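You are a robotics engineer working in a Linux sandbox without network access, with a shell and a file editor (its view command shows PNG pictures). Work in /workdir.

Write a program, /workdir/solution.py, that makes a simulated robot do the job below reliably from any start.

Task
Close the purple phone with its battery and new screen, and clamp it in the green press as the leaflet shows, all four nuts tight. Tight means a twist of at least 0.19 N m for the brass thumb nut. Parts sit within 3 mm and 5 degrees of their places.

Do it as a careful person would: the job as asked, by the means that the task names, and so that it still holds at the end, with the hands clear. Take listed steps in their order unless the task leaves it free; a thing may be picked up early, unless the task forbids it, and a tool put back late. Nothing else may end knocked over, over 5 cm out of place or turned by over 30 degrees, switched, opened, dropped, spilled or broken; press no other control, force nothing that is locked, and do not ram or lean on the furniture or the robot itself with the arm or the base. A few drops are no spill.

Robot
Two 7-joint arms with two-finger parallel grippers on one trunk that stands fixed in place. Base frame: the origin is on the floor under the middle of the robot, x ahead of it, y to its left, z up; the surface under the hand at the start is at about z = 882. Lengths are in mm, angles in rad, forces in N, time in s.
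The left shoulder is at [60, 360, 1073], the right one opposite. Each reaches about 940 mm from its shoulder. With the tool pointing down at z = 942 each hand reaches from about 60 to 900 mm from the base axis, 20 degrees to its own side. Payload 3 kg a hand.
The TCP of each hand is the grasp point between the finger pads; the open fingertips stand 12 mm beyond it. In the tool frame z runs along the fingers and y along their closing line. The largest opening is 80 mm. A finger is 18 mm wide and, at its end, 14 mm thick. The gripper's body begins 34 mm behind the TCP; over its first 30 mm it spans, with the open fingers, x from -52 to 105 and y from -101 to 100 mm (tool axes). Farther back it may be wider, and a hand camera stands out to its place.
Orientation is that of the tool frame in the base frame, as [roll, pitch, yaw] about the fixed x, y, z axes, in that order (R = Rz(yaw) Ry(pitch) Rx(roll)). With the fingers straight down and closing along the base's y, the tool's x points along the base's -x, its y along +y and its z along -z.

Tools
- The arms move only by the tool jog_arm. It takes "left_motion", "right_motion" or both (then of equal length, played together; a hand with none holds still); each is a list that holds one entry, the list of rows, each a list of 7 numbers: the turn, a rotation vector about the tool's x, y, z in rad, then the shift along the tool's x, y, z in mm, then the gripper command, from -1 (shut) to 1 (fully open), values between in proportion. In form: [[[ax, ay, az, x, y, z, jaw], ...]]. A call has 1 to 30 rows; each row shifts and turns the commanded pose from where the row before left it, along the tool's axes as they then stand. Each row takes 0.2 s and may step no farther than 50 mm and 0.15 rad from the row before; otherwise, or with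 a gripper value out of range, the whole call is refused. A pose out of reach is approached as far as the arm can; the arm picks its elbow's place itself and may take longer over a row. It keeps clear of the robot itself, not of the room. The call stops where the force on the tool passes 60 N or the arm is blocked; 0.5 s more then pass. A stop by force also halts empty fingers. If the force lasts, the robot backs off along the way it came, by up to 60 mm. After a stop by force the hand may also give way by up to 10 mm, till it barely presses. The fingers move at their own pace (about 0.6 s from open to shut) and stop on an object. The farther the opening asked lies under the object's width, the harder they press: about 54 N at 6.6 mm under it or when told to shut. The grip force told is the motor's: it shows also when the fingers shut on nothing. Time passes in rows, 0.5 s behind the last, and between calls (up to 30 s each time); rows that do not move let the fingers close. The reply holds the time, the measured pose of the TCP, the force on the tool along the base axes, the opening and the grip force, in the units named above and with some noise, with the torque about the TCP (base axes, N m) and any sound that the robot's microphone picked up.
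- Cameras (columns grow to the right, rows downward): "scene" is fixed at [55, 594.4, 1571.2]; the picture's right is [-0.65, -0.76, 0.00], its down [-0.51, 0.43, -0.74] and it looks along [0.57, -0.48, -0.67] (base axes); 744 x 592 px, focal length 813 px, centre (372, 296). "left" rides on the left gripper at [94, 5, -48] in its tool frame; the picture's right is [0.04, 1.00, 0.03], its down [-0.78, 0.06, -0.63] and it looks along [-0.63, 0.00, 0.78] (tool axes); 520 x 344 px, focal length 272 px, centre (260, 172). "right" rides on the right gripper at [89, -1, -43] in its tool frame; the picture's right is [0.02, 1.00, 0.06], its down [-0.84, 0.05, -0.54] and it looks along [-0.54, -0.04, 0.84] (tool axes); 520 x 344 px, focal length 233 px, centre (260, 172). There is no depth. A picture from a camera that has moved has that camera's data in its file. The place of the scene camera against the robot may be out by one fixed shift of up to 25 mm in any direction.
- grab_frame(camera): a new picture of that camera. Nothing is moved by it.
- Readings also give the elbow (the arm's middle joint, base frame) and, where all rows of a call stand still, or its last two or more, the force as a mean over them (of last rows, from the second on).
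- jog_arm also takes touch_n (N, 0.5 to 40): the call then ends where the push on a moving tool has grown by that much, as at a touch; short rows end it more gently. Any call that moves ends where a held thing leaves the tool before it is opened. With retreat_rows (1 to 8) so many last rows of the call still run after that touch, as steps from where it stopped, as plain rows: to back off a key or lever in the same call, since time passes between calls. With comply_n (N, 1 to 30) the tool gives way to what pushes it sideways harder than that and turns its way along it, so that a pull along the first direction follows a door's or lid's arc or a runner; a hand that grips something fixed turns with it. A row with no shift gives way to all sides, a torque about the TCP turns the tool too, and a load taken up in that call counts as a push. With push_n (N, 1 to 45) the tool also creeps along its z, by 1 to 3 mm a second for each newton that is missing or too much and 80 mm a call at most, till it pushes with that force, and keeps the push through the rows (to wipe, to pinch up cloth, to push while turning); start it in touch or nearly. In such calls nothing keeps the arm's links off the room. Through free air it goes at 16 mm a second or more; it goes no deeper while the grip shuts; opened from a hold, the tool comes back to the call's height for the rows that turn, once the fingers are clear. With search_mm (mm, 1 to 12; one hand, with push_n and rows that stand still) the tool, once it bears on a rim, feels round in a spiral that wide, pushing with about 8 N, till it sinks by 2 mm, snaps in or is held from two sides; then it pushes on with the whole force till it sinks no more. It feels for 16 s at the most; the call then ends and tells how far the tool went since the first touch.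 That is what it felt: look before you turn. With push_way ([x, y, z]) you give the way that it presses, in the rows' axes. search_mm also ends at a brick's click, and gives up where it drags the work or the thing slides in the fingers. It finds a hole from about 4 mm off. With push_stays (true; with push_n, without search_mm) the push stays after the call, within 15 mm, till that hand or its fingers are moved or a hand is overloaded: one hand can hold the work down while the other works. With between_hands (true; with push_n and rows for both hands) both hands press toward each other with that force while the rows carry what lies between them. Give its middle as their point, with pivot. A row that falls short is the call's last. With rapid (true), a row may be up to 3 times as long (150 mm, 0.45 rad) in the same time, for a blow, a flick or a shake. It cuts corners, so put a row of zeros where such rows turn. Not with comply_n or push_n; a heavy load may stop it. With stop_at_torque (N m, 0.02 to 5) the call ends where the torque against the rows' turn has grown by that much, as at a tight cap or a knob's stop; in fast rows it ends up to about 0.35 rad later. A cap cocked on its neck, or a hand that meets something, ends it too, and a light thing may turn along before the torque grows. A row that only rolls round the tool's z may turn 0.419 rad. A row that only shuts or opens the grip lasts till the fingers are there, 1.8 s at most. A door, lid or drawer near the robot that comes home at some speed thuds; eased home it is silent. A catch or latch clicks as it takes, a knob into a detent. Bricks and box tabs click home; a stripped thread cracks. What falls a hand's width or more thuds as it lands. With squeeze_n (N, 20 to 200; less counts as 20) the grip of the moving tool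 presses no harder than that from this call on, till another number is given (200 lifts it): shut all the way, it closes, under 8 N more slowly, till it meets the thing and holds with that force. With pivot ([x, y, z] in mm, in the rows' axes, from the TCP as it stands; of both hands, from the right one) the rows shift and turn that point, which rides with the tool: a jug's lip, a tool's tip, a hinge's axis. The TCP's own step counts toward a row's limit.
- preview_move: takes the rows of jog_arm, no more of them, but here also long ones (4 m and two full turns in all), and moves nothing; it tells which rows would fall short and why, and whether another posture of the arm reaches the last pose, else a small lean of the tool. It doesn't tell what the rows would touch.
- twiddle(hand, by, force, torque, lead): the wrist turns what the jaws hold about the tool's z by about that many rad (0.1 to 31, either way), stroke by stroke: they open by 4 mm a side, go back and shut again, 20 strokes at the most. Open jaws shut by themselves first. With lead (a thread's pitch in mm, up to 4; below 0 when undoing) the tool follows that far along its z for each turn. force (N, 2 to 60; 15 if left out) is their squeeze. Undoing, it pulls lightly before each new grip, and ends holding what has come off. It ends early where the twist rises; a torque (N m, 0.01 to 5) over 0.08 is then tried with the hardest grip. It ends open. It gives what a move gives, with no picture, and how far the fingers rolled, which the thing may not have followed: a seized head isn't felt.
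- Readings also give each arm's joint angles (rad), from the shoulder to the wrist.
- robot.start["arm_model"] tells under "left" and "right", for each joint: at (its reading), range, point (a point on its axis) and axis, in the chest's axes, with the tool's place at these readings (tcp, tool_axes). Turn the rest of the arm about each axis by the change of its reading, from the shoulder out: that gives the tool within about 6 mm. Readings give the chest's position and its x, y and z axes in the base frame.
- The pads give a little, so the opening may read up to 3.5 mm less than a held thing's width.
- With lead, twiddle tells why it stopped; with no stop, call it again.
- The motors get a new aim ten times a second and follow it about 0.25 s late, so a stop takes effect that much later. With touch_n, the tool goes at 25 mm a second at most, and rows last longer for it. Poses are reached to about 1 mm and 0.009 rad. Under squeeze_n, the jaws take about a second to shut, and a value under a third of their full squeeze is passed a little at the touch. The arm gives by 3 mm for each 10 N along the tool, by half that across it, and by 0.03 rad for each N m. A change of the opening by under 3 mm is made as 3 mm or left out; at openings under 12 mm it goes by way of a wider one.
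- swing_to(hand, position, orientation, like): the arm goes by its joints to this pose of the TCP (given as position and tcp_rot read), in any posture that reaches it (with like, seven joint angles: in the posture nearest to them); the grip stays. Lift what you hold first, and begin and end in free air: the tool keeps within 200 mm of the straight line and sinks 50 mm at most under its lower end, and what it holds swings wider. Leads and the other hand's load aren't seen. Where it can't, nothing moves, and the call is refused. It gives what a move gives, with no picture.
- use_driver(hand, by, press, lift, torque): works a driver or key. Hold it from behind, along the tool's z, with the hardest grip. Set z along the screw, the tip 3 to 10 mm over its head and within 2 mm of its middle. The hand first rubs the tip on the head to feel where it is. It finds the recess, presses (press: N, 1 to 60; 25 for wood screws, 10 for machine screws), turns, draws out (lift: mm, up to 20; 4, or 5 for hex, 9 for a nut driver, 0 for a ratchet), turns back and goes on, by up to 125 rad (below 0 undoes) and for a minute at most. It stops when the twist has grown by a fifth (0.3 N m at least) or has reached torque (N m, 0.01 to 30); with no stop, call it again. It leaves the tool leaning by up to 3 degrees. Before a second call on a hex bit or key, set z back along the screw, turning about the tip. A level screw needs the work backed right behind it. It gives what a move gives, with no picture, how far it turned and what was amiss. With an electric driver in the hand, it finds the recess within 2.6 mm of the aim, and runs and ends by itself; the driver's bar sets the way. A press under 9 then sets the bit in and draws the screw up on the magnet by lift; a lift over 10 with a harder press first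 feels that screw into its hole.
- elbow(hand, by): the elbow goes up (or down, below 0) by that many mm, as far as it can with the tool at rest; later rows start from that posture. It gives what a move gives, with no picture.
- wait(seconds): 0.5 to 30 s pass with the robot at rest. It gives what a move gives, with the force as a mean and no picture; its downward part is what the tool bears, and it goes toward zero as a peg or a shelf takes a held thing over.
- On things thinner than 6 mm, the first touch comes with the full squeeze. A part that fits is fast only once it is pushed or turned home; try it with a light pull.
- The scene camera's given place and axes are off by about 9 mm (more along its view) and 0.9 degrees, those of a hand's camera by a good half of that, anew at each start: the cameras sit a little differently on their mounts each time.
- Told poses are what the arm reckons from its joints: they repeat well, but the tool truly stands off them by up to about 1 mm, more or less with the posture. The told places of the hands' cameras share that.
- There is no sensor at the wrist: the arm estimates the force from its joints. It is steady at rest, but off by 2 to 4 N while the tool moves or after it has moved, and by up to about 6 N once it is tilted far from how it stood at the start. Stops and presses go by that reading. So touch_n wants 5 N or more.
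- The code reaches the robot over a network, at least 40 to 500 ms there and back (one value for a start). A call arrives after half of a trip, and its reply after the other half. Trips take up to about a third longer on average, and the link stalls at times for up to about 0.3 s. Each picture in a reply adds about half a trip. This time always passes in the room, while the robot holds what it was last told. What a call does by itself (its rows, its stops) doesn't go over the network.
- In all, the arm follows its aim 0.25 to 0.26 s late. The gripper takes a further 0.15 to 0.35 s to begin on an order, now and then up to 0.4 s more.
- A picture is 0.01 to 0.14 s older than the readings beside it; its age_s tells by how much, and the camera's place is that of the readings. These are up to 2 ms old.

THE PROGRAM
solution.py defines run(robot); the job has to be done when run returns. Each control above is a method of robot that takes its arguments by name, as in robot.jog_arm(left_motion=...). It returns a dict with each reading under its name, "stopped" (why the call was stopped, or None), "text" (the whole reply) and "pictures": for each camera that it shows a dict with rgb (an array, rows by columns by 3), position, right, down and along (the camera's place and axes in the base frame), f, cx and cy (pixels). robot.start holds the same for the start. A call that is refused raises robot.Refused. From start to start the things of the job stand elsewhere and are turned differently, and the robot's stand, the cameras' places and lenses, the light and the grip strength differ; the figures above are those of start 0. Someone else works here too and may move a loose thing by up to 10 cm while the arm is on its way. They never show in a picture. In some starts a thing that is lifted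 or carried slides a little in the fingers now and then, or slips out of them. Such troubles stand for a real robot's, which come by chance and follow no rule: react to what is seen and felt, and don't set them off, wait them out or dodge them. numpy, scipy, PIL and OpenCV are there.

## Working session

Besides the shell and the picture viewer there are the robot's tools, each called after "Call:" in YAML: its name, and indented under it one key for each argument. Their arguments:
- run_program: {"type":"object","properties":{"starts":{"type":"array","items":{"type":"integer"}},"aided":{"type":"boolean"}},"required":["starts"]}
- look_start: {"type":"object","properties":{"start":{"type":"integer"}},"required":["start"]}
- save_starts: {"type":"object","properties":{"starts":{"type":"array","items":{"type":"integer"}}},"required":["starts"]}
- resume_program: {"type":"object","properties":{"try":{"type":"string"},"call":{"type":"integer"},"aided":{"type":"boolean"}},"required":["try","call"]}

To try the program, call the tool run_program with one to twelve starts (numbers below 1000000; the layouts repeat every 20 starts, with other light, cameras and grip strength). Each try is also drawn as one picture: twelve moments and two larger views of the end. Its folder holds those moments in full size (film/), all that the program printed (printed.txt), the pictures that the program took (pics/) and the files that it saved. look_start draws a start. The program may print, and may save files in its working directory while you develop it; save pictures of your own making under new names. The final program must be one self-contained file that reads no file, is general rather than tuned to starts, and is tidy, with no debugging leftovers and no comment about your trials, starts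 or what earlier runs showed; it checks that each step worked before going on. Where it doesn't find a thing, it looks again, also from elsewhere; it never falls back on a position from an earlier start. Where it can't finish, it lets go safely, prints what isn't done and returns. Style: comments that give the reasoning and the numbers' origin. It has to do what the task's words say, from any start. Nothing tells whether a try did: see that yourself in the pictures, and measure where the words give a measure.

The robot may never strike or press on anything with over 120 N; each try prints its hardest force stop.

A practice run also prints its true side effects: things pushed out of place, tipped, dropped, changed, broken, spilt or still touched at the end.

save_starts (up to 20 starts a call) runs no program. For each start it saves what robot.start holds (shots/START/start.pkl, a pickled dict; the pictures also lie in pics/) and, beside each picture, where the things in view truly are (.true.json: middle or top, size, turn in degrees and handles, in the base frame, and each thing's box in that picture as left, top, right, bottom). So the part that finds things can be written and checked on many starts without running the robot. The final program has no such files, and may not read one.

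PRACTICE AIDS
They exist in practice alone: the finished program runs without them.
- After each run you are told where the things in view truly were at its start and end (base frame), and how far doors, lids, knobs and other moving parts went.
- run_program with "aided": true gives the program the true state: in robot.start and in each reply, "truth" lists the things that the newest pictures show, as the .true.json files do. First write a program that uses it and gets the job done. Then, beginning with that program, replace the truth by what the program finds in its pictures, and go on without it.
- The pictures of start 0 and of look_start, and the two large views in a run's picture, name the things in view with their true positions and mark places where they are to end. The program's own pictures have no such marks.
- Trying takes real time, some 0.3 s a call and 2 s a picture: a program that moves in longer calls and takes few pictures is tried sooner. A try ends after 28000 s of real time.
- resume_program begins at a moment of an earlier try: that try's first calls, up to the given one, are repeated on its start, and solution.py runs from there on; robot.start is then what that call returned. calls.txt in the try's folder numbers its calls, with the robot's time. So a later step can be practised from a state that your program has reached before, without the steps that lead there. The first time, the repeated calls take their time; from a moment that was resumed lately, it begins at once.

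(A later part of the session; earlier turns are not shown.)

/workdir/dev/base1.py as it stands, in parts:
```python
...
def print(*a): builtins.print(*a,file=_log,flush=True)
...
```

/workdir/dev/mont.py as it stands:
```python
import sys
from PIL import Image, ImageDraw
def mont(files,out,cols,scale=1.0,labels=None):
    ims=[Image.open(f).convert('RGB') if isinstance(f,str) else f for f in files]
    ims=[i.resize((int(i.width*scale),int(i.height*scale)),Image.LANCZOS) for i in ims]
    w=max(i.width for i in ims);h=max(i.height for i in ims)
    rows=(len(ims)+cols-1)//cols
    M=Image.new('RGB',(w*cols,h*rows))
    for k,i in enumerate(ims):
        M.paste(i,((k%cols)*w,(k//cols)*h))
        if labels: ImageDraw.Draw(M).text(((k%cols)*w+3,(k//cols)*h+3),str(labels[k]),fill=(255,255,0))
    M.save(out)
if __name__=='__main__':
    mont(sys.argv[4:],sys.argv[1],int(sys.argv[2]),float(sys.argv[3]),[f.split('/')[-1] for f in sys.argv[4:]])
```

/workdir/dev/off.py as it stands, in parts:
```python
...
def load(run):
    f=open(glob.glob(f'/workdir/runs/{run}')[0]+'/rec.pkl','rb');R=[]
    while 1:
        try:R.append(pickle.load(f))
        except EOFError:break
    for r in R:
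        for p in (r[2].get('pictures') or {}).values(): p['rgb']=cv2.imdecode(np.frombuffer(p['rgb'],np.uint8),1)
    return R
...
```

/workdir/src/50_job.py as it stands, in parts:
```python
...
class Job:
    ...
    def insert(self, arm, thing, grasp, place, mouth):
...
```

```bash
cd /workdir && cat src/50_job.py
```

```text
# ----------------------------------------------------------------- the job

class Grip:
    """How a part is held: across this width, with the fingertips this far over its underside, this hard."""

    def __init__(self, width, tips, squeeze, play=0.0):
        self.width, self.tips, self.squeeze = width, tips, squeeze
        self.play = play  # how far from the middle the fingers may take it


GRIPS = {
    PAD: Grip(59, 0.8, 20, play=20),
    PHONE: Grip(59, 1.2, 25, play=20),
    BATTERY: Grip(50, 1.0, 20, play=16),
    SCREEN: Grip(58.4, -0.7, 20, play=20),  # so thin that the tips reach past it, beside its pedestal
    PLATE: Grip(HANDLE_WIDTH, 11, 200),
    SPACER: Grip(20, 1.2, 20),
    NUT: Grip(27.6, 4.0, 20),
}
CARRY = 92.0  # over the bench; the studs end at 60 mm and a nut on them at 73
GUIDE_TOP = 35.0
LEAD = 1.25 / (2 * np.pi)  # an M8 thread, per radian
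IDLE_TURN, FREE_TURN = 0.5 * 2 * np.pi, 4.8 * 2 * np.pi
FLAT = np.pi / 6  # from one of a nut's twelve flats to the next


def hand_points(opening):
    """Points on the outside of the hand, in the tool frame."""
    points = []
    for middle, half, _ in hand_solids(opening):
        ticks = [np.linspace(-size, size, int(size / 4) + 3) for size in half[:2]] + [[half[2]]]
        points.append(middle + np.stack(np.meshgrid(*ticks), -1).reshape(-1, 3))
    return np.vstack(points)


class Job:
    def __init__(self, robot):
        self.left, self.right = self.arms = Arm(robot, "left"), Arm(robot, "right")
        self.scene = Scene()
        self.press = None
        self.busy = None  # the arm that is over the work

    # ---- getting about

    def travel(self, arm, target, height=CARRY + FINGERTIP):
        """Goes to the target by way of a height that clears everything on the bench."""
        waypoints = [shift(z=self.scene.bench + height - pose[2, 3]) @ pose for pose in (arm.aim, target)
                     if pose[2, 3] < self.scene.bench + height - 3]
        arm.go(*waypoints, target)

    def engage(self, arm):
        """Parks the other arm to its own side of the press."""
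        if self.busy is not arm:
            other, way = (self.right, -1) if arm is self.left else (self.left, 1)
            aside = max(way * self.press.pose[1, 3] + 350, 380)
            self.travel(other, shift(380, way * aside, self.scene.bench + 320) @ DOWN)
            self.busy = arm

    def view(self, arm, point, distance, angle, lean=0.0):
        """Takes a picture of the point, from this distance and with the hand at this heading."""
        hand = turn(z=angle) @ turn(y=lean) @ DOWN
        # The camera sits at about (90, 0, -45) in the tool frame. Between 0 and 50 degrees
        # from the fingers' line it sees the bench, beyond that the fingers.
        sighted = np.array([90, 0, -45]) + distance * np.array([-np.sin(0.5), 0, np.cos(0.5)])
        self.travel(arm, arm.within_reach(shift(*point) @ hand @ shift(*-sighted)))
        return arm.look()

    def place_of(self, x, y, z):
        return shift(*np.array([x, y, z]) * self.scene.scale)

    # ---- finding the work

    def survey(self):
        scene = self.scene
        shots = []
        for lean, x in ((0.25, 470), (0.15, 620), (0.45, 330)):
            for arm, y in ((self.right, -170), (self.left, 230)):
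                shots.append(self.view(arm, [x, y, scene.bench], 410, 0, lean))
                if scene.missing(PRESS):
                    scene.find(PRESS, shots[-1])
            if scene.things and len(shots) > 2:
                break
        else:
            raise Trouble("the press is not to be seen")
        self.press = scene.things[0]
        for arm in self.arms:
            self.engage(arm)
            self.calibrate(arm)
        scene.find_back(self.press, shots)
        for shot in shots:
            scene.refresh(shot)
        note("survey missing", {model.name: scene.missing(model) for model in KIT if scene.missing(model)})

    def calibrate(self, arm):
        """Finds where the camera truly sits on the hand: only then does the press stand still in all views."""
        scene, press, known = self.scene, self.press, self.press.pose
        inner = np.sign(arm.twist_range.mean())  # the way in which the wrist has room
        doubt = LYING * ([1, 1, 2, 1, 1, 1] if arm is self.arms[0] else [0.1, 0.1, 0.1, 1, 1, 0.05])
        shots = []
        for aside, distance, angle, lean in ((0, 260, 0, 0.4), (0, 200, 1.7, 0), (0, 200, 0.85, 0.3),
                                             (55, 200, 0, 0), (-55, 200, 0, 0), (0, 165, 0, 0)):
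            shots.append(self.view(arm, outward(press.pose, [-10, aside, BASE_TOP]), distance,
                                   heading(press.pose) + inner * angle, lean))
            if len(shots) < 3:
                scene.fit(press, shots, doubt, (30, 22), calibrate=True)
            share = scene.fit(press, shots, doubt, calibrate=True)
            note("  cal", share, step_between(np.eye(4), arm.eye.error) * [1, 1, 1, 1e3, 1e3, 1e3], scene.scale * 100, press.pose, level=len(shots) < 6)
        if share < 0.55:
            raise Trouble(f"the {arm.side} camera could not be calibrated")
        # The mount's place along the fingers shows least in the pictures, so the base is felt as well.
        base = press.pose @ self.place_of(0, 0, BASE_TOP) @ shift(z=FINGERTIP) @ DOWN
        arm.opening = 30.0
        arm.go(shift(z=6) @ base, stride=30)
        arm.feel(shift(z=-7) @ base, force=7, stride=1.5)
        note("  felt", arm.pose[2, 3] - base[2, 3], arm.reading("ft_force"))
        arm.play([shift(z=-2) @ arm.aim])  # some 6 N, so that the tips surely bear on it
        higher = arm.pose[2, 3] - base[2, 3]
        note("  felt", higher, arm.reading("ft_force"))
        arm.go(shift(z=CARRY - BASE_TOP) @ base)
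        if abs(higher) < 4:
            camera = shots[-1].camera
            arm.eye.error = arm.eye.error @ np.linalg.inv(camera) @ shift(z=higher) @ camera
            press.pose = shift(z=higher) @ press.pose
        if arm is self.arms[0]:
            scene.bench, scene.scale_doubt = press.pose[2, 3], 1e-6
        else:  # each arm's told poses are off in their own way
            arm.bias = known @ np.linalg.inv(press.pose)
            note("  bias", step_between(known, press.pose) * [1, 1, 1, 1e3, 1e3, 1e3])
            arm.aim, press.pose = arm.bias @ arm.aim, known

    def nearest_arm(self, *poses):
        return min(self.arms, key=lambda arm: max(level_distance(arm.shoulder, pose) for pose in poses))

    def search(self, model):
        """Looks over the bench, piece by piece, until all parts of this kind are accounted for."""
        for x, y in ((170, 110), (170, -80), (0, 90), (170, -300), (0, -170)):
            if not self.scene.missing(model):
                return
            spot = self.press.pose @ shift(x, y)
            arm = self.nearest_arm(spot)
            self.engage(arm)
            arm.opening = 80.0
            self.scene.refresh(self.view(arm, spot[:3, 3], 270, heading(self.press.pose), 0.1))

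    # ---- taking a part

    def plan_grasp(self, arm, thing, goal):
        """The tool's pose in the thing's frame that keeps best clear of the neighbours and the leaflet."""
        scene, grip = self.scene, GRIPS[thing.model]
        hand = hand_points(grip.width * scene.scale + 8)

        def merit(grasp):
            tool = thing.pose @ grasp
            points = outward(tool, hand)
            wrist = min(arm.wrist_room(tool), arm.wrist_room(self.turned(arm, thing.model, goal, grasp) @ grasp))
            return (min(scene.clearance(points, but=thing), 5) + 0.25 * min(scene.room(points), 20)
                    + 30 * min(wrist - 0.3, 0) - abs(wrap(heading(tool) - heading(self.press.pose)))
                    - 0.1 * abs(grasp[0, 3]))

        spins = np.arange(0, 2 * np.pi, np.pi if thing.model.symmetry else np.pi / 18)
        grasps = [shift(x, 0, grip.tips * scene.scale) @ turn(z=spin) @ shift(z=FINGERTIP) @ DOWN
                  for spin in spins for x in {0, grip.play, -grip.play}]
        best = max(grasps, key=merit)
        note("  grasp", thing.pose @ best, "clear", scene.clearance(outward(thing.pose @ best, hand), but=thing), "room", scene.room(outward(thing.pose @ best, hand)))
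        return best

    @staticmethod
    def turned(arm, model, goal, grasp):
        """Of the goal's equivalent turns, the one that suits the wrist."""
        if model is NUT:  # wound back, so that the first stroke is a long one
            return goal @ turn(z=arm.twist_range[1] - 0.4 + arm.bearing(goal) - heading(goal @ grasp))
        if not model.symmetry:
            return goal @ turn(z=-heading(grasp))
        return min((goal @ turn(z=angle) for angle in np.arange(0, 6, model.symmetry)),
                   key=lambda pose: abs(wrap(heading(pose @ grasp) - heading(goal))))

    def pick(self, arm, thing, goal):
        """Grips the thing. Returns the tool's pose in its frame."""
        scene, grip = self.scene, GRIPS[thing.model]
        width = grip.width * scene.scale
        arm.opening = 80.0
        far = self.view(arm, thing.pose[:3, 3], 200, heading(self.press.pose))
        self.expect(thing, far, 20)
        for other in scene.things:
            if other.loose and other is not thing and level_distance(other.pose, thing.pose) < 110:
                scene.confirm(other, far, reaches=NARROW)
        scene.refresh(far)
        grasp = self.plan_grasp(arm, thing, goal)
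        arm.opening = width + 8
        self.travel(arm, thing.pose @ grasp @ shift(z=-38))
        near = arm.look()
        self.expect(thing, near, 5)
        scene.fit(thing, [far, near], LYING, NARROW)
        note("  lies", thing.pose, truth=thing)
        short = arm.feel(thing.pose @ grasp @ shift(z=-25), thing.pose @ grasp, force=8)
        note("  short", short, step_between(thing.pose @ grasp, arm.pose) * [1, 1, 1, 1e3, 1e3, 1e3], arm.reading("ft_force"))
        if short > 3:
            raise Trouble(f"the fingers met something beside the {thing.model.name}")
        grasp = np.linalg.inv(thing.pose) @ arm.pose
        # Shut all the way, the jaws would fold a pad once it begins to bow.
        arm.set_jaws(width - 2.5 if thing.model is PAD else 0.0, squeeze_n=grip.squeeze)
        note("  gripped", arm.width, width, arm.reading("finger_force"))
        if not self.holds(arm, thing):
            raise Trouble(f"the grip missed the {thing.model.name}")
        thing.loose = False
        return grasp

    def expect(self, thing, shot, within):
        """Measures the thing in the shot. Someone may have moved it; then it is sought anew."""
        before = thing.pose
        if not self.scene.confirm(thing, shot) or level_distance(before, thing.pose) > within:
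            self.scene.things.remove(thing)
            self.scene.refresh(shot)
            raise Trouble(f"the {thing.model.name} is not where it was")

    def holds(self, arm, thing):
        return -4 < arm.width - GRIPS[thing.model].width * self.scene.scale < 2.5

    # ---- putting it in

    def measure_press(self, shot):
        press, before = self.press, self.press.pose
        share = self.scene.fit(press, [shot], np.array([0.3, 0.3, 0.05, 0.0002, 0.0002, 0.003]), (4, 3, 2, 2))
        note("  press", share, step_between(self.home, press.pose) * [1, 1, 1, 1e3, 1e3, 1e3])
        for thing in self.scene.things:
            if not thing.loose and thing is not press:
                thing.pose = press.pose @ np.linalg.inv(before) @ thing.pose

    def measure_held(self, arm, thing, grasp):
        """How the thing sits in the fingers now, and where the press is in the same picture."""
        if not self.holds(arm, thing):
            raise Trouble(f"the {thing.model.name} has slipped out")
        shot = arm.look()
        thing.pose = shot.tool @ np.linalg.inv(grasp)
        share = self.scene.fit(thing, [shot], np.array([1, 0.5, 0.1, 0.003, 0.02, 0.01]), WIDE[2:])
        if share < 0.7:
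            unmoved, thing.pose = thing.pose, shot.tool @ np.linalg.inv(grasp)
            slid = self.scene.fit(thing, [shot], np.array([5, 0.5, 3, 0.005, 0.2, 0.01]), (25, 20) + WIDE)
            note("  slid?", share, slid)
            if slid < share + 0.1:
                thing.pose = unmoved
        now = np.linalg.inv(thing.pose) @ shot.tool
        note("  held", share, step_between(np.linalg.inv(grasp), np.linalg.inv(now)) * [1, 1, 1, 1e3, 1e3, 1e3], arm.width, truth=thing)
        self.measure_press(shot)
        return now

    def insert(self, arm, thing, grasp, place, mouth):
        scene = self.scene
        if not thing.model.symmetry:  # a round part's frame is turned to the hand's
            grasp = turn(z=-heading(grasp)) @ grasp
        place = np.linalg.inv(self.press.pose) @ self.turned(arm, thing.model, self.press.pose @ place, grasp)

        def tool(height):
            return self.press.pose @ shift(z=height - place[2, 3]) @ place @ grasp

        arm.go(shift(z=10) @ arm.aim, stride=10)
        self.travel(arm, tool(CARRY), CARRY + grasp[2, 3])
        grasp = self.measure_held(arm, thing, grasp)
        mouth *= scene.scale
        for _ in range(3):
            arm.go(tool(mouth + 5), stride=20)
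            grasp = self.measure_held(arm, thing, grasp)
            note("  off", step_between(tool(mouth + 5), arm.pose) * [1, 1, 1, 1e3, 1e3, 1e3])
            # The fingers come to rest on the phone's rim before the battery is down.
            floor = place[2, 3] + (PHONE.height - BAY_FLOOR - grasp[2, 3] + FINGERTIP if thing.model is BATTERY else 0)
            short = arm.feel(tool(mouth + 3), tool(floor - 2), force=10, stride=2) - 2
            note("  down", short, step_between(tool(floor), arm.pose) * [1, 1, 1, 1e3, 1e3, 1e3], arm.reading("ft_force"), arm.width)
            if short < 2.5:
                thing.pose = self.press.pose @ place
                return
        raise Trouble(f"the {thing.model.name} does not go in")

    def release(self, arm, thing):
        arm.set_jaws(GRIPS[thing.model].width * self.scene.scale + 8)

    def inspect(self, arm, thing):
        goal = thing.pose
        arm.go(shift(z=self.scene.bench + CARRY + FINGERTIP - arm.aim[2, 3]) @ arm.aim)
        shot = arm.look()
        share = self.scene.fit(thing, [shot], np.array([3, 3, 3, 0.05, 0.05, 0.05]))
        note("  inspect", share, self.scene.colour_match(thing, shot), step_between(goal, thing.pose) * [1, 1, 1, 1e3, 1e3, 1e3], truth=thing)

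    def add(self, model, place, mouth):
        """Brings one part of this kind to its place in the press."""
        scene = self.scene
        for _ in range(4):
            note("ADD", model.name)
            if not any(thing.model is model and thing.loose for thing in scene.things):
                self.search(model)
            goal = self.press.pose @ place
            things = [thing for thing in scene.things if thing.model is model and thing.loose]
            if not things:
                raise Trouble(f"no {model.name} is to be seen")
            thing = min(things, key=lambda thing: level_distance(thing.pose, goal))
            arm = self.nearest_arm(thing.pose, goal)
            self.engage(arm)
            try:
                grasp = self.pick(arm, thing, goal)
                self.insert(arm, thing, grasp, place, mouth)
                if model is NUT:
                    self.run_down(arm, thing)
                self.release(arm, thing)
                self.inspect(arm, thing)
                return thing
            except Trouble as trouble:
                note("TROUBLE", trouble)
                if not thing.loose:
                    if self.holds(arm, thing):
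                        raise
                    scene.things.remove(thing)
                self.release(arm, thing)
                arm.go(shift(z=scene.bench + CARRY + FINGERTIP - arm.aim[2, 3]) @ arm.aim)
                if not thing.loose:
                    arm.opening = 80.0
                    scene.refresh(self.view(arm, [*arm.aim[:2, 3], scene.bench], 270, heading(self.press.pose)))
        raise Trouble(f"the {model.name} could not be put in")

    # ---- the nuts

    def nut_hold(self, arm, nut, twist):
        """The tool's pose on a nut that is on its stud, as near to this twist of the wrist as the flats allow."""
        hold = nut.hold @ shift(z=max(nut.turned - IDLE_TURN, 0) * LEAD * self.scene.scale) @ turn(z=nut.turned)
        return hold @ turn(z=FLAT * np.ceil((arm.twist(hold) - twist) / FLAT))

    def stroke(self, arm, nut, angle, stride=ROW_ROLL, **options):
        """Turns the gripped nut by the angle, or as far as the wrist can. Tells if the robot stopped early."""
        before = arm.twist(arm.pose)
        angle = min(angle, before - arm.twist_range[0] - 0.3)
        stopped = arm.roll(angle, angle * LEAD * self.scene.scale, stride, **options)
        nut.turned += before - arm.twist(arm.pose)
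        note("  stroke", angle, nut.turned / 2 / np.pi, bool(stopped), arm.pose, arm.reading("ft_force"), arm.wrist, arm.width, truth=nut, level=1)
        return stopped

    def take_nut(self, arm, nut, angle, squeeze):
        """Grips a nut on its stud, with the wrist wound back for a stroke of this angle."""
        twist = min(arm.twist_range.mean() + angle / 2 + FLAT, arm.twist_range[1] - 0.3)
        hold = self.nut_hold(arm, nut, twist)
        if level_distance(arm.aim, hold) < 5:
            self.release(arm, nut)
            arm.play(arm.line(arm.aim, self.nut_hold(arm, nut, arm.twist(arm.aim) + FLAT / 2)))
            arm.roll(arm.twist(arm.aim) - arm.twist(hold))
        else:
            arm.opening = GRIPS[NUT].width * self.scene.scale + 8
            self.travel(arm, shift(z=14) @ hold)
            if arm.feel(hold, force=10) > 3:
                raise Trouble("the fingers do not get round a nut")
        arm.set_jaws(0.0, squeeze_n=squeeze)

    def run_down(self, arm, nut):
        nut.hold, nut.turned, nut.arm = shift(z=arm.pose[2, 3] - arm.aim[2, 3]) @ arm.aim, 0.0, arm
        self.stroke(arm, nut, 2 * np.pi, 0.3)
        seat = shift(z=arm.pose[2, 3] - arm.aim[2, 3]) @ arm.aim
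        arm.play([shift(z=2.5) @ seat] * 2)
        note("  pull", arm.pose[2, 3] - seat[2, 3], arm.reading("ft_force"))
        arm.play([seat])
        while nut.turned < FREE_TURN - 0.3:
            self.take_nut(arm, nut, FREE_TURN - nut.turned, 20)
            self.stroke(arm, nut, FREE_TURN - nut.turned)
        nut.pose = shift(z=-(nut.turned - IDLE_TURN) * LEAD * self.scene.scale) @ nut.pose

    def tighten(self, nut):
        arm, before = nut.arm, nut.turned
        self.engage(arm)
        self.take_nut(arm, nut, 1.6, 200)
        stopped = self.stroke(arm, nut, 1.5, 0.12, stop_at_torque=0.6)
        self.stroke(arm, nut, 0.08, 0.03)
        held, wrist = arm.reading("ft_torque")[2], arm.twist(arm.pose)
        self.release(arm, nut)
        twist = held - arm.reading("ft_torque")[2], (wrist - arm.twist(arm.pose)) / 0.03
        note("  twist", twist, bool(stopped), nut.turned - before, nut.turned / 2 / np.pi, truth=nut)
        return np.mean(twist) > 0.35 and (nut.turned - before < 0.4 or nut.turned > 7 * 2 * np.pi)

    def work(self):
        self.survey()
        self.press.loose = False
        self.home = self.press.pose
        self.add(PAD, self.place_of(0, 0, BASE_TOP), GUIDE_TOP)
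        self.add(PHONE, self.place_of(0, 0, 20), GUIDE_TOP)
        self.add(BATTERY, self.place_of(BAY_MIDDLE, 0, 20 + BAY_FLOOR), 28)
        self.add(SCREEN, self.place_of(0, 0, 27.6), GUIDE_TOP)
        self.add(PAD, self.place_of(0, 0, 30.4), GUIDE_TOP)
        self.add(PLATE, self.place_of(0, 0, 36.2), STUD_TOP)
        for x, y in STUDS:
            self.add(SPACER, self.place_of(x, y, 44.2), STUD_TOP)
        nuts = [self.add(NUT, self.place_of(x, y, 58.7), STUD_TOP) for x, y in STUDS]
        for _ in range(9):
            note("ROUND")
            nuts = [nut for nut in nuts if not self.tighten(nut)]
        self.view(self.busy, self.press.pose[:3, 3], 250, heading(self.press.pose))


def run(robot):
    job = Job(robot)
    try:
        job.work()
    except Trouble as trouble:
        print("Not done:", trouble)
```

View /workdir/start0/pics/000_scene.png

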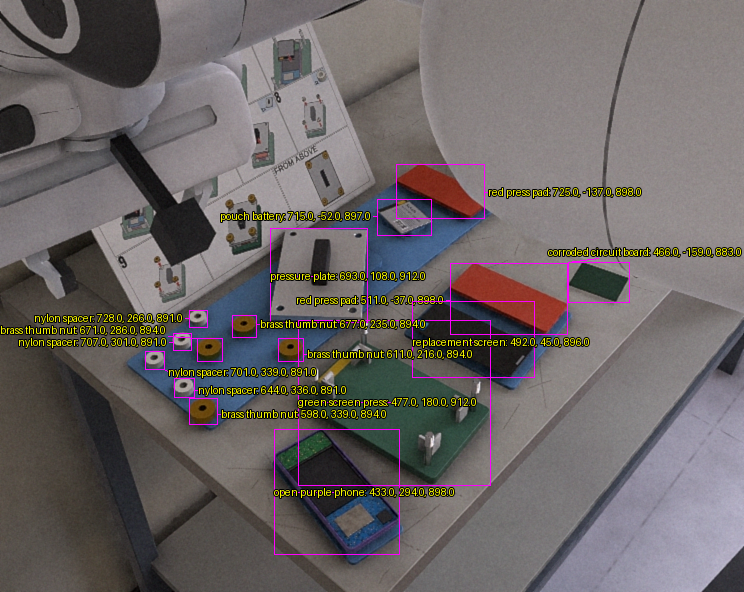

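```bash
cd /workdir && ls runs | tail -20; cat dev/lg.sh; cat dev/off.py; d=$(ls -d runs/013*104* | head -1); echo $d; ls $d; grep -n "ADD\|ROUND" $d/log.txt | head -40
```

```text
007_start4
008_start4
009_start4
010_start4
011_start0
011_start18
012_start0
012_start18
013_start101
013_start102
013_start103
013_start104
013_start105
013_start108
013_start109
013_start111
013_start113
013_start116
013_start118
013_start119
#!/bin/bash
# lg.sh run from to [exclude]
sed 's/^\.//' /workdir/runs/$1/log.txt | awk -v a=$2 -v b=$3 '$1+0>=a && $1+0<=b' | grep -v "${4:-confirm\|  go }" | cut -c1-${W:-150}
"""offline helpers"""
import glob,pickle,sys,json,time
sys.path.insert(0,'/workdir/dev')
from mont import mont
from PIL import Image, ImageDraw
for _f in sorted(glob.glob('/workdir/src/[1-8]*.py')): exec(compile(open(_f).read(),_f,'exec'))
np.set_printoptions(precision=2,suppress=True,linewidth=220)
def note(*a,**k): pass
def toolpose(st,h):
    T=np.eye(4);T[:3,3]=st[h+'_position'];T[:3,:3]=Rotation.from_euler('xyz',st[h+'_tcp_rot']).as_matrix();return T
def mkshot(p,eye,h): return Shot(p,eye,toolpose(p['state'],h),p['state'][h+'_gripper_width'])
def tpose(t): return shift(*t['centre'][:2],t['foot_top_z'][0])@turn(z=np.radians(t['yaw']))
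MODELS=dict(press=PRESS,pad=PAD,phone=PHONE,battery=BATTERY,screen=SCREEN,plate=PLATE,spacer=SPACER,nut=NUT)
def truth(s):
    T={}
    for s in(s%20,s%20+20):
      for c in ['scene','left','right']:
        for t in json.load(open(f'/workdir/shots/{s}/pics/000_{c}.true.json'))['things']:
            if 'yaw' in t and t['name'].split()[-1] in MODELS and not any(u['name']==t['name'] and np.linalg.norm(np.subtract(u['centre'],t['centre']))<6 for u in T.values()): T[len(T)]=t
    return list(T.values())
def truescene(s):
    sc=Scene();T=truth(s);sc.things=[Thing(MODELS[t['name'].split()[-1]],tpose(t)) for t in T]
    sc.scale=[t for t in T if t['name'].endswith('press')][0]['size'][0]/176;return sc
def draw(sc,things,shot,k=2,crop=False):
    im=Image.fromarray(np.clip(shot.rgb*150,0,255).astype(np.uint8)).resize((shot.rgb.shape[1]*k,shot.rgb.shape[0]*k),Image.BICUBIC);d=ImageDraw.Draw(im);A=[]
    for t in things:
        l,a,m=sc._match_edges(t,shot,2)
        for p,e in zip((shot.pixels(outward(t.pose,l))+.5)*k-.5,m):
            d.rectangle([p[0],p[1],p[0]+1,p[1]+1],fill=(0,255,0) if abs(e)<.5 else (255,255,0) if abs(e)<1 else (255,0,255));A.append(p)
    if crop and A: A=np.array(A);im=im.crop((*(A.min(0)-25),*(A.max(0)+25)))
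    return im.rotate(180)
def load(run):
    f=open(glob.glob(f'/workdir/runs/{run}')[0]+'/rec.pkl','rb');R=[]
    while 1:
        try:R.append(pickle.load(f))
        except EOFError:break
    for r in R:
        for p in (r[2].get('pictures') or {}).values(): p['rgb']=cv2.imdecode(np.frombuffer(p['rgb'],np.uint8),1)
    return R
from replay import snapshots
def restore(R,e,after=False):
    sc=Scene();sc.scale,sc.bench,sc.back=e['scale'],e['bench'],e['back']
    for n,p,l in e['things']: t=Thing(MODELS[n.split()[-1]],p);t.loose=l;sc.things.append(t)
    th=Thing(MODELS[e['name'].split()[-1]],e['after' if after else 'before']);sc.things.append(th);eye=Eye();shots=[]
    for n,told,tool,op,err,grey in e['shots']:
        eye.error,eye.grey=err,grey;sh=Shot(list(R[n][2]['pictures'].values())[0],eye,tool,op);sh.told=told;shots.append(sh)
    return sc,th,shots
def ortho(sh,pose,L,W,z,k=6):
    g=np.stack(np.meshgrid(np.arange(-L/2,L/2,1/k),np.arange(W/2,-W/2,-1/k),[z]),-1)[:,:,0]
    return Image.fromarray(np.clip(sample(sh.rgb,sh.pixels(outward(pose,g)))*150,0,255).astype(np.uint8))
K=np.array([1,1,1,1e3,1e3,1e3])
runs/013_start104
calls.txt
film
film.png
log.txt
pics
printed.txt
rec.pkl
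snap.pkl
solution.py
69:42 62 ADD pad
93:58 92 ADD phone
117:73 113 ADD battery
140:89 137 ADD screen
167:102 158 ADD screen
191:117 178 ADD pad
212:133 203 ADD pressure plate
236:149 233 ADD spacer
268:167 259 ADD spacer
293:182 281 ADD spacer
317:197 303 ADD spacer
338:212 326 ADD nut
369:260 413 ADD nut
399:310 509 ADD nut
429:359 600 ADD nut
458:407 689 ROUND
477:433 750 ROUND
496:459 812 ROUND
519:485 873 ROUND
537:505 913 ROUND
538:505 913 ROUND
539:505 913 ROUND
540:505 913 ROUND
541:505 913 ROUND
```

```bash
cd /workdir && W=190 bash dev/lg.sh 013_start104 197 262; echo ...; W=190 bash dev/lg.sh 013_start104 407 510; tail -25 runs/013_start104/printed.txt | cut -c1-300
```

```text
197 303   inspect 0.85 [0.67 0.79] [0.6 -0.3 -0.7 5.6 -2.5 0.0] TRUE 317 82 917 h-52 t0
197 303 ADD spacer
199 307   grasp <628.0 318.7 892.0 h0.0 t0.0> clear inf room 0.81
201 309   lies <627.3 318.7 880.2 h-0.0 t0.0> TRUE 627 319 880 h108 t0
202 312   short 0.22 [0.4 -0.0 -0.2 0.6 2.0 -3.6] [-0.3 1.7 1.7]
203 314   gripped 17.20 18.87 17.40
206 318   held 0.82 [-1.4 -0.2 -0.0 0.1 -5.4 0.0] 17.20 TRUE 444 176 966 h113 t0
206 318   press 0.59 [-0.2 -0.1 -0.1 -0.1 -0.0 2.1]
208 320   held 0.78 [0.2 -0.1 -0.0 -0.0 2.4 -0.0] 17.20 TRUE 445 176 936 h113 t0
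208 320   press 0.73 [-0.1 -0.1 -0.1 -0.1 -0.0 2.3]
208 320   off [0.0 -0.2 -0.5 3.4 1.4 1.2]
209 323   down -0.12 [-0.1 -0.5 0.1 5.4 0.4 1.2] [-1.8 1.3 6.2] 17.20
212 326   inspect 0.87 [0.64 0.78] [1.2 -0.4 -0.4 6.0 5.3 0.0] TRUE 446 176 917 h113 t0
212 326 ADD nut
214 328   grasp <540.9 228.3 895.4 h10.0 t0.0> clear 5.11 room 87.76
216 330   lies <540.7 228.4 879.9 h0.0 t0.0> TRUE 540 228 880 h142 t0
217 333   short 0.09 [0.0 -0.1 -0.1 1.6 -1.9 1.9] [-1.8 -0.2 2.2]
218 335   gripped 25.80 26.04 15.70
221 339   held 0.71 [-0.4 -0.3 -0.0 0.1 -7.0 0.0] 25.80 TRUE 310 163 967 h-170 t0
221 339   press 0.90 [-0.2 -0.1 -0.1 -0.1 -0.0 1.0]
223 341   held 0.77 [0.1 0.0 0.0 -0.0 -2.1 -0.0] 25.80 TRUE 309 163 936 h-170 t0
223 341   press 0.89 [-0.1 0.0 -0.1 -0.1 -0.0 0.2]
223 341   off [0.8 -0.2 -0.1 -0.9 -2.9 -0.4]
224 343   STOP stopped in row 5 (left hand): the force on the tool changed by as much as was asked; the commanded pose now lies on the row's line, as far along as th
224 343   down -0.10 [0.6 0.2 0.1 -0.9 -3.9 -0.4] [-1.3 0.4 2.6] 25.80
225 347   stroke 5.02 0.80 False <309.2 163.6 945.4 h130.2 t0.7> [-0.1 1.4 5.2] -3.07 25.80 TRUE 309 163 929 h-94 t0
226 349   pull 0.00 [1.5 -0.6 -3.5]
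232 360   stroke 4.72 1.55 False <309.3 163.6 944.3 h129.5 t0.5> [-0.9 0.2 2.7] -3.08 25.80 TRUE 309 163 928 h-5 t0
237 370   stroke 4.70 2.30 False <309.0 163.9 943.5 h129.8 t0.2> [-6.4 1.2 4.0] -3.08 25.80 TRUE 309 163 928 h86 t0
242 381   stroke 4.71 3.05 False <309.3 163.7 941.9 h129.7 t0.3> [-1.8 2.1 0.3] -3.08 25.80 TRUE 309 164 927 h176 t0
247 392   stroke 4.71 3.80 False <309.4 163.8 940.8 h129.2 t0.1> [-4.0 1.2 2.1] -3.09 25.80 TRUE 309 164 926 h-95 t0
252 402   stroke 4.70 4.55 False <309.1 163.9 939.6 h129.5 t0.2> [-5.9 3.1 3.1] -3.09 25.80 TRUE 309 164 925 h-4 t0
257 411   stroke 1.57 4.80 False <309.4 163.3 938.7 h-110.6 t0.5> [-1.1 0.9 1.1] -1.24 24.80 TRUE 309 164 925 h-94 t0
260 413   inspect 0.80 [0.97 1.00] [-1.3 0.1 -1.6 1.4 3.7 -0.0] TRUE 309 164 925 h-94 t0
260 413 ADD nut
...
407 689   inspect 0.86 [0.91 1.00] [-2.3 -0.4 -1.5 13.2 -29.2 -0.0] TRUE 444 175 925 h-105 t0
407 689 ROUND
411 699   stroke 1.50 5.04 False <309.1 163.5 941.1 h-106.9 t0.5> [-5.4 -1.2 3.2] -1.20 23.60 TRUE 309 164 924 h-175 t0
412 700   stroke 0.08 5.05 False <309.0 163.5 941.1 h-111.5 t0.4> [-4.8 -1.4 3.4] -1.27 23.60 TRUE 309 164 924 h180 t0
413 702   twist [0.01 0.03] False 1.58 5.05 TRUE 309 164 924 h180 t0
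418 717   stroke 1.50 5.04 False <452.5 95.2 940.5 h71.2 t0.5> [-3.4 -2.7 0.9] -0.23 24.20 TRUE 452 95 925 h55 t0
419 719   stroke 0.08 5.05 False <452.5 95.3 940.5 h66.6 t0.6> [-3.8 -3.1 1.8] -0.30 24.20 TRUE 452 95 925 h50 t0
420 720   twist [0.01 0.00] False 1.58 5.05 TRUE 452 95 925 h50 t0
425 734   stroke 1.50 5.04 False <315.7 79.7 941.1 h-115.3 t0.1> [-5.8 -2.3 1.1] -1.28 25.20 TRUE 316 81 925 h-32 t0
426 735   stroke 0.08 5.05 False <315.6 79.8 941.0 h-119.9 t0.0> [-3.9 1.4 2.2] -1.35 25.20 TRUE 316 81 925 h-37 t0
427 737   twist [0.02 0.09] False 1.58 5.05 TRUE 316 81 925 h-37 t0
431 748   stroke 1.50 5.04 False <444.2 174.9 942.3 h-93.9 t1.8> [1.2 -1.6 2.2] -1.26 25.20 TRUE 444 174 924 h172 t0
432 749   stroke 0.08 5.05 False <444.2 174.9 942.2 h-98.7 t1.9> [1.0 -1.4 1.6] -1.35 25.20 TRUE 444 174 924 h167 t0
433 750   twist [-0.02 -0.02] False 1.58 5.05 TRUE 444 174 924 h167 t0
433 750 ROUND
437 761   stroke 1.50 5.29 False <308.9 162.9 940.7 h-107.4 t0.1> [-8.2 -3.0 4.5] -1.34 23.60 TRUE 309 164 924 h95 t0
438 762   stroke 0.08 5.30 False <308.9 163.0 940.7 h-111.9 t0.1> [-6.0 -3.2 3.1] -1.41 23.60 TRUE 309 164 924 h90 t0
439 764   twist [0.05 0.03] False 1.58 5.30 TRUE 309 164 924 h90 t0
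444 779   stroke 1.50 5.29 False <452.6 95.9 940.0 h70.8 t0.6> [-4.4 -3.7 2.7] -0.30 23.60 TRUE 452 96 925 h-39 t0
445 781   stroke 0.08 5.30 False <452.6 95.9 940.0 h66.2 t1.0> [-4.6 -1.1 2.1] -0.38 23.80 TRUE 452 96 925 h-44 t0
446 782   twist [0.08 0.07] False 1.58 5.30 TRUE 452 96 925 h-44 t0
451 795   stroke 1.50 5.29 False <316.2 80.3 941.2 h-115.9 t0.1> [-4.6 1.5 3.0] -1.39 25.20 TRUE 316 81 924 h-122 t0
452 797   stroke 0.08 5.30 False <316.1 80.4 941.2 h-120.3 t0.1> [-4.4 2.2 2.1] -1.46 25.20 TRUE 316 81 924 h-126 t0
453 799   twist [-0.03 0.10] False 1.58 5.30 TRUE 316 81 924 h-127 t0
457 810   stroke 1.50 5.29 False <444.4 174.5 941.5 h-94.8 t2.4> [-4.2 0.7 2.4] -1.34 25.20 TRUE 444 175 924 h86 t0
458 811   stroke 0.08 5.30 False <444.3 174.5 941.5 h-99.1 t2.3> [-3.3 2.4 1.6] -1.41 25.20 TRUE 444 175 924 h82 t0
459 812   twist [0.06 0.03] False 1.57 5.30 TRUE 444 175 924 h82 t0
459 812 ROUND
463 823   STOP stopped in row 9 (left hand): the torque grew by the amount asked; the commanded pose is now the measured one
463 823   stroke 1.50 5.45 True <309.7 163.4 940.5 h-74.4 t0.6> [-3.2 1.9 3.9] -0.97 23.60 TRUE 309 165 924 h39 t0
464 824   stroke 0.08 5.46 False <309.7 163.4 940.5 h-77.5 t0.6> [0.6 -0.2 1.9] -1.02 23.60 TRUE 309 165 924 h36 t0
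465 826   twist [0.53 0.14] True 0.97 5.46 TRUE 309 165 924 h36 t0
470 841   STOP stopped in row 9 (right hand): the torque grew by the amount asked; the commanded pose is now the measured one
470 841   stroke 1.50 5.46 True <452.4 94.5 939.4 h101.6 t0.3> [0.5 -0.4 0.1] 0.20 23.60 TRUE 452 96 924 h-99 t0
471 843   stroke 0.08 5.46 False <452.3 94.3 939.3 h98.5 t0.2> [-1.4 0.7 1.6] 0.14 23.60 TRUE 452 95 924 h-102 t0
472 844   twist [0.45 0.57] True 1.01 5.46 TRUE 452 95 924 h-102 t0
477 859   STOP stopped in row 13 (left hand): the torque grew by the amount asked; the commanded pose is now the measured one
477 859   stroke 1.50 5.54 True <314.4 80.2 940.3 h-115.3 t0.5> [2.6 -1.7 1.4] -1.48 25.00 TRUE 315 83 924 h146 t0
478 860   stroke 0.08 5.55 False <313.6 81.1 940.4 h-119.0 t0.3> [-9.7 8.9 8.0] -1.54 25.00 TRUE 315 84 924 h142 t0
479 862   twist [0.47 0.48] True 1.55 5.55 TRUE 315 83 924 h142 t0
483 870   STOP stopped in row 3 (left hand): the torque grew by the amount asked; the commanded pose is now the measured one
483 870   stroke 1.50 5.33 True <444.3 175.0 940.8 h-19.2 t1.5> [-1.9 0.8 3.8] -0.15 25.20 TRUE 444 175 924 h70 t0
484 872   stroke 0.08 5.34 False <444.3 174.9 940.8 h-22.1 t1.5> [1.1 0.4 2.9] -0.20 25.20 TRUE 444 175 924 h67 t0
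485 873   twist [0.36 0.70] True 0.23 5.34 TRUE 444 175 924 h67 t0
485 873 ROUND
489 880   STOP stopped in row 4 (left hand): the torque grew by the amount asked; the commanded pose is now the measured one
489 880   stroke 1.50 5.50 True <310.8 163.2 940.5 h-33.2 t0.3> [-0.4 -0.6 2.7] -0.40 23.60 TRUE 308 165 924 h35 t0
490 882   stroke 0.08 5.51 False <311.0 163.9 940.6 h-35.2 t0.3> [-3.8 0.4 3.5] -0.43 23.60 TRUE 308 166 924 h34 t0
491 883   twist [0.92 1.01] True 0.33 5.51 TRUE 308 166 924 h34 t0
496 895   STOP stopped in row 3 (right hand): the torque grew by the amount asked; the commanded pose is now the measured one
496 895   stroke 1.50 5.50 True <452.7 95.3 940.1 h143.9 t0.4> [0.8 3.8 0.8] 0.92 24.80 TRUE 451 97 924 h-116 t0
497 897   stroke 0.08 5.51 False <452.4 95.6 940.0 h140.8 t0.6> [0.6 1.1 0.7] 0.86 24.60 TRUE 451 97 924 h-117 t0
498 898   twist [0.36 0.59] True 0.31 5.51 TRUE 451 96 924 h-117 t0
503 910   STOP stopped in row 2 (left hand): the torque grew by the amount asked; the commanded pose is now the measured one
503 910   stroke 1.50 5.56 True <317.7 80.8 940.5 h-30.7 t0.3> [1.1 -0.5 0.4] -0.20 25.00 TRUE 315 83 924 h141 t0
504 912   stroke 0.08 5.56 False <317.6 80.6 940.5 h-33.4 t0.3> [-2.8 0.3 2.9] -0.23 25.00 TRUE 315 83 924 h138 t0
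505 913   twist [0.39 0.70] True 0.08 5.56 TRUE 315 83 924 h138 t0
505 913 ROUND
505 913 ROUND
505 913 ROUND
505 913 ROUND
505 913 ROUND
507 916 END cpu 12.82
```

```bash
cd /workdir && cat runs/013_start104/printed.txt | head; python - <<'E'
import sys; sys.path.insert(0,'dev')
from off import *
R=load('013_start104')
for t in R[-1][2]['truth']: print(t)
print(R[463][2]['text'])
print(R[463][1].keys())
print([k for k in R[463][2]])
for i in (96,97,98,99): print(i,R[i][0],R[i][2]['text'][:300])
E
W=190 bash dev/lg.sh 013_start104 89 104 xxx
```

```text
{'name': 'green screen press', 'centre': [378.0, 130.0, 903.0], 'size': [166.0, 106.0, 56.0], 'yaw': 6.0, 'tilt': 0, 'foot_top_z': [875.0, 931.0]}
{'name': 'red press pad', 'centre': [378.0, 129.0, 891.0], 'size': [125.0, 56.0, 6.0], 'yaw': 5.0, 'tilt': 0, 'foot_top_z': [888.0, 894.0]}
{'name': 'open purple phone', 'centre': [378.0, 129.0, 898.0], 'size': [125.0, 56.0, 8.0], 'yaw': 6.0, 'tilt': 0, 'foot_top_z': [894.0, 901.0]}
{'name': 'pouch battery', 'centre': [388.0, 130.0, 898.0], 'size': [58.0, 47.0, 4.0], 'yaw': 6.0, 'tilt': 0, 'foot_top_z': [897.0, 900.0]}
{'name': 'replacement screen', 'centre': [378.0, 130.0, 902.0], 'size': [125.0, 56.0, 2.0], 'yaw': 5.0, 'tilt': 0, 'foot_top_z': [901.0, 904.0]}
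{'name': 'red press pad', 'centre': [378.0, 130.0, 906.0], 'size': [125.0, 56.0, 6.0], 'yaw': 6.0, 'tilt': 0, 'foot_top_z': [903.0, 909.0]}
{'name': 'pressure plate', 'centre': [377.0, 130.0, 925.0], 'size': [159.0, 102.0, 32.0], 'yaw': -174.0, 'tilt': 0, 'foot_top_z': [909.0, 942.0]}
{'name': 'nylon spacer', 'centre': [442.0, 177.0, 920.0], 'size': [19.0, 19.0, 8.0], 'yaw': 119.0, 'tilt': 0, 'foot_top_z': [917.0, 924.0]}
{'name': 'nylon spacer', 'centre': [314.0, 83.0, 920.0], 'size': [19.0, 19.0, 8.0], 'yaw': -54.0, 'tilt': 0, 'foot_top_z': [917.0, 924.0]}
{'name': 'nylon spacer', 'centre': [449.0, 96.0, 921.0], 'size': [19.0, 19.0, 8.0], 'yaw': 27.0, 'tilt': 0, 'foot_top_z': [917.0, 924.0]}
{'name': 'nylon spacer', 'centre': [306.0, 163.0, 920.0], 'size': [19.0, 19.0, 8.0], 'yaw': -15.0, 'tilt': 0, 'foot_top_z': [916.0, 924.0]}
{'name': 'brass thumb nut', 'centre': [442.0, 177.0, 931.0], 'size': [26.0, 26.0, 13.0], 'yaw': 68.0, 'tilt': 0, 'foot_top_z': [924.0, 937.0]}
{'name': 'brass thumb nut', 'centre': [450.0, 96.0, 931.0], 'size': [26.0, 26.0, 13.0], 'yaw': -116.0, 'tilt': 0, 'foot_top_z': [924.0, 938.0]}
{'name': 'brass thumb nut', 'centre': [315.0, 83.0, 931.0], 'size': [26.0, 26.0, 13.0], 'yaw': 138.0, 'tilt': 0, 'foot_top_z': [924.0, 937.0]}
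{'name': 'brass thumb nut', 'centre': [307.0, 164.0, 931.0], 'size': [26.0, 26.0, 13.0], 'yaw': 35.0, 'tilt': 0, 'foot_top_z': [924.0, 937.0]}
{'name': 'phone mat', 'centre': [355.0, 271.0, 881.0], 'size': [69.0, 150.0, 11.0], 'yaw': -92.0, 'tilt': 0, 'foot_top_z': [875.0, 886.0]}
time: 822.8
left_position: [309.7, 163.4, 940.5]
left_tcp_rot: [-3.135, 0.007, 1.843]
left_ft_force: [-3.2, 1.9, 3.9]
left_ft_torque: [0.19, -0.61, 0.21]
left_gripper_width: 23.6
left_finger_force: 63.9
left_joint angles: [0.164, -0.574, 0.595, 2.93, 0.473, 0.759, -0.97]
left_elbow: [-60.1, 332.9, 1374.9]
right_position: [378.2, -380.0, 1194.3]
right_tcp_rot: [3.136, 0.004, -3.14]
right_ft_force: [0.8, 0.8, 0.4]
right_ft_torque: [-0.26, 0.12, -0.15]
right_gripper_width: 33.8
right_finger_force: 0.0
right_joint angles: [1.347, -1.332, -0.714, 2.354, -0.747, 1.925, 0.827]
right_elbow: [48.0, -656.9, 1208.9]
left joints allow a turn about the tool's z of: [3.84, -3.491]
chest position: [-0.1, 0.0, 1073.1]
chest axes: [[1.0, 0.0, 0.0], [0.0, 1.0, 0.0], [0.0, 0.0, 1.0]]
stops so far: 1, the hardest at 60 N
stopped in row 9 (left hand): the torque grew by the amount asked; the commanded pose is now the measured one
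dict_keys(['left_motion', 'stop_at_torque'])
['stopped', 'text', 'time', 'left_position', 'left_tcp_rot', 'left_ft_force', 'left_ft_torque', 'left_gripper_width', 'left_finger_force', 'left_joint angles', 'left_elbow', 'right_position', 'right_tcp_rot', 'right_ft_force', 'right_ft_torque', 'right_gripper_width', 'right_finger_force', 'right_joint angles', 'right_elbow', "left joints allow a turn about the tool's z of", 'chest position', 'chest axes', 'stops so far', 'stopped in row 9 (left hand)', 'truth', 'pictures']
96 jog_arm time: 151.0
left_position: [421.4, 22.4, 899.6]
left_tcp_rot: [-3.141, -0.002, -3.081]
left_ft_force: [-0.8, 1.1, 2.5]
left_mean force: [-0.94, 1.08, 2.27]
left_ft_torque: [-0.12, 0.17, 0.18]
left_gripper_width: 54.8
left_finger_force: 18.1
left_joint angles: [0.201, 0.147, 0.541, 2.412, -0.129, 0.6
97 jog_arm time: 152.4
left_position: [421.3, 22.1, 909.1]
left_tcp_rot: [3.141, -0.002, -3.079]
left_ft_force: [-1.4, 1.3, 0.9]
left_ft_torque: [-0.29, -0.03, -0.04]
left_gripper_width: 54.8
left_finger_force: 19.2
left_joint angles: [0.197, 0.12, 0.548, 2.41, -0.103, 0.632, 0.887]
left_elbow: [157.9, 297.0, 
98 jog_arm time: 154.1
left_position: [411.5, 50.3, 979.1]
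left_tcp_rot: [-3.138, -0.004, -3.072]
left_ft_force: [-0.6, 1.2, 2.0]
left_ft_torque: [-0.15, 0.1, -0.07]
left_gripper_width: 43.0
left_finger_force: 0.1
left_joint angles: [0.185, -0.124, 0.538, 2.452, 0.094, 0.798, 0.721]
left_elbow: [82.8, 313.0, 1
99 jog_arm time: 155.4
left_position: [411.6, 50.5, 979.2]
left_tcp_rot: [-3.138, -0.004, -3.072]
left_ft_force: [-0.5, 1.2, 2.1]
left_mean force: [-0.56, 1.23, 2.15]
left_ft_torque: [-0.15, 0.06, -0.04]
left_gripper_width: 63.0
left_finger_force: 0.2
left_joint angles: [0.185, -0.124, 0.536, 2.452, 0.096, 0.7
89 137   inspect 0.98 [0.97 1.00] [-0.2 -0.5 0.9 -3.8 11.6 -5.0] TRUE 391 130 897 h5 t0
89 137 ADD screen
90 141   go right <380.0 -380.0 1195.4 h-0.0 t0.0> [-0.2 -0.4 0.5] [0.5 3.0 -1.0]
91 144   go left <415.6 21.4 1017.9 h5.4 t0.0> [1.1 0.1 0.4] [-0.4 2.0 5.4]
92 144   confirm screen True 1.00 0.95 1.00 <421.2 22.0 888.1 h3.4 t0.0>
92 144   confirm spacer True 0.88 0.59 1.00 <604.0 292.2 876.6 h0.0 t0.0>
92 144   confirm spacer False 0.98 0.39 1.00 <632.3 322.8 877.1 h-0.0 t0.0>
92 144   gone spacer <632.9 319.0 877.6 h-0.0 t0.0> 0.15
92 144   confirm spacer False 0.17 0.32 0.56 <404.6 -186.5 879.7 h0.0 t0.0>
92 144   confirm spacer False 0.25 -0.09 0.44 <467.1 123.1 878.2 h-0.0 t0.0>
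92 144   confirm spacer False 0.00 -0.02 0.68 <404.2 193.6 879.4 h-0.0 t0.0>
92 144   grasp <421.2 22.0 899.4 h3.4 t0.0> clear 4.09 room 214.88
93 146   go left <421.3 22.0 937.4 h3.4 t0.0> [-0.1 0.2 0.0] [0.3 4.5 -2.6]
94 146   confirm screen True 1.00 0.94 1.00 <421.1 22.3 887.8 h3.4 t0.1>
94 146   lies <421.1 22.2 887.9 h3.4 t0.1> TRUE 421 22 888 h4 t0
95 149   short 0.22 [-0.3 0.2 -0.2 0.1 -0.2 -0.5] [-1.0 1.1 2.3]
96 151   gripped 54.80 55.10 18.10
97 152   go left <421.2 22.2 909.3 h3.4 t0.1> [-0.1 -0.1 0.2] [-1.1 -0.2 -2.5]
98 154   STOP stopped in row 4 (left hand): the held thing left the tool; the commanded pose is now the measured one
98 154   go left <411.5 50.3 979.1 h4.0 t0.3> [-0.0 0.0 0.0] [0.0 0.0 -0.0]
98 154 TROUBLE the left arm did not get where it was sent (stopped in row 4 (left hand): the held thing left the tool; the commanded pose is now the measured one)
100 156   go left <411.5 50.3 979.4 h4.0 t0.3> [-0.1 0.1 0.2] [0.0 0.0 -0.0]
101 158   go left <372.3 46.6 1067.3 h5.4 t0.0> [0.6 0.0 -0.4] [0.6 -7.0 3.4]
102 158   confirm spacer True 0.83 0.65 1.00 <636.2 188.5 877.6 h0.0 t0.0>
102 158   confirm screen True 1.00 0.95 1.00 <420.2 22.1 888.4 h3.6 t0.0>
102 158   confirm spacer False 0.28 -0.05 0.55 <469.0 119.9 878.7 h0.0 t0.0>
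102 158   confirm spacer False 0.14 0.19 1.00 <384.6 -191.3 879.2 h-0.0 t0.0>
102 158   confirm spacer False 0.88 -0.65 0.00 <629.3 318.6 879.2 h-0.0 t0.0>
102 158 ADD screen
103 160   go left <414.4 21.6 1019.0 h5.4 t0.0> [0.0 -0.6 0.5] [3.6 3.0 1.4]
104 160   confirm screen True 1.00 0.95 1.00 <420.5 22.2 888.1 h3.6 t0.1>
104 160   confirm spacer False 0.20 0.36 0.56 <401.4 -187.8 878.9 h0.0 t0.0>
104 160   confirm spacer False 0.00 -0.01 0.65 <403.8 194.1 879.4 h-0.0 t0.0>
104 160   confirm spacer False 0.21 0.13 1.00 <390.7 61.5 880.7 h0.0 t0.0>
104 160   grasp <420.5 22.2 899.5 h3.6 t0.1> clear 4.95 room 215.59
```

```bash
cd /workdir && rm -f tmp/a.png; python - <<'E'
import sys; sys.path.insert(0,'dev')
from off import *
import glob
ims=[]
for s in (2,5,8,9,18,19):
    im=Image.open(f'shots/{s}/pics/000_scene.png').convert('RGB').resize((496,395)); ImageDraw.Draw(im).text((5,5),str(s),fill=(255,255,0)); ims.append(im)
W=Image.new('RGB',(1488,790))
for i,im in enumerate(ims): W.paste(im,(i%3*496,i//3*395))
W.save('tmp/a.png')
E
```

```text
(no output)
```

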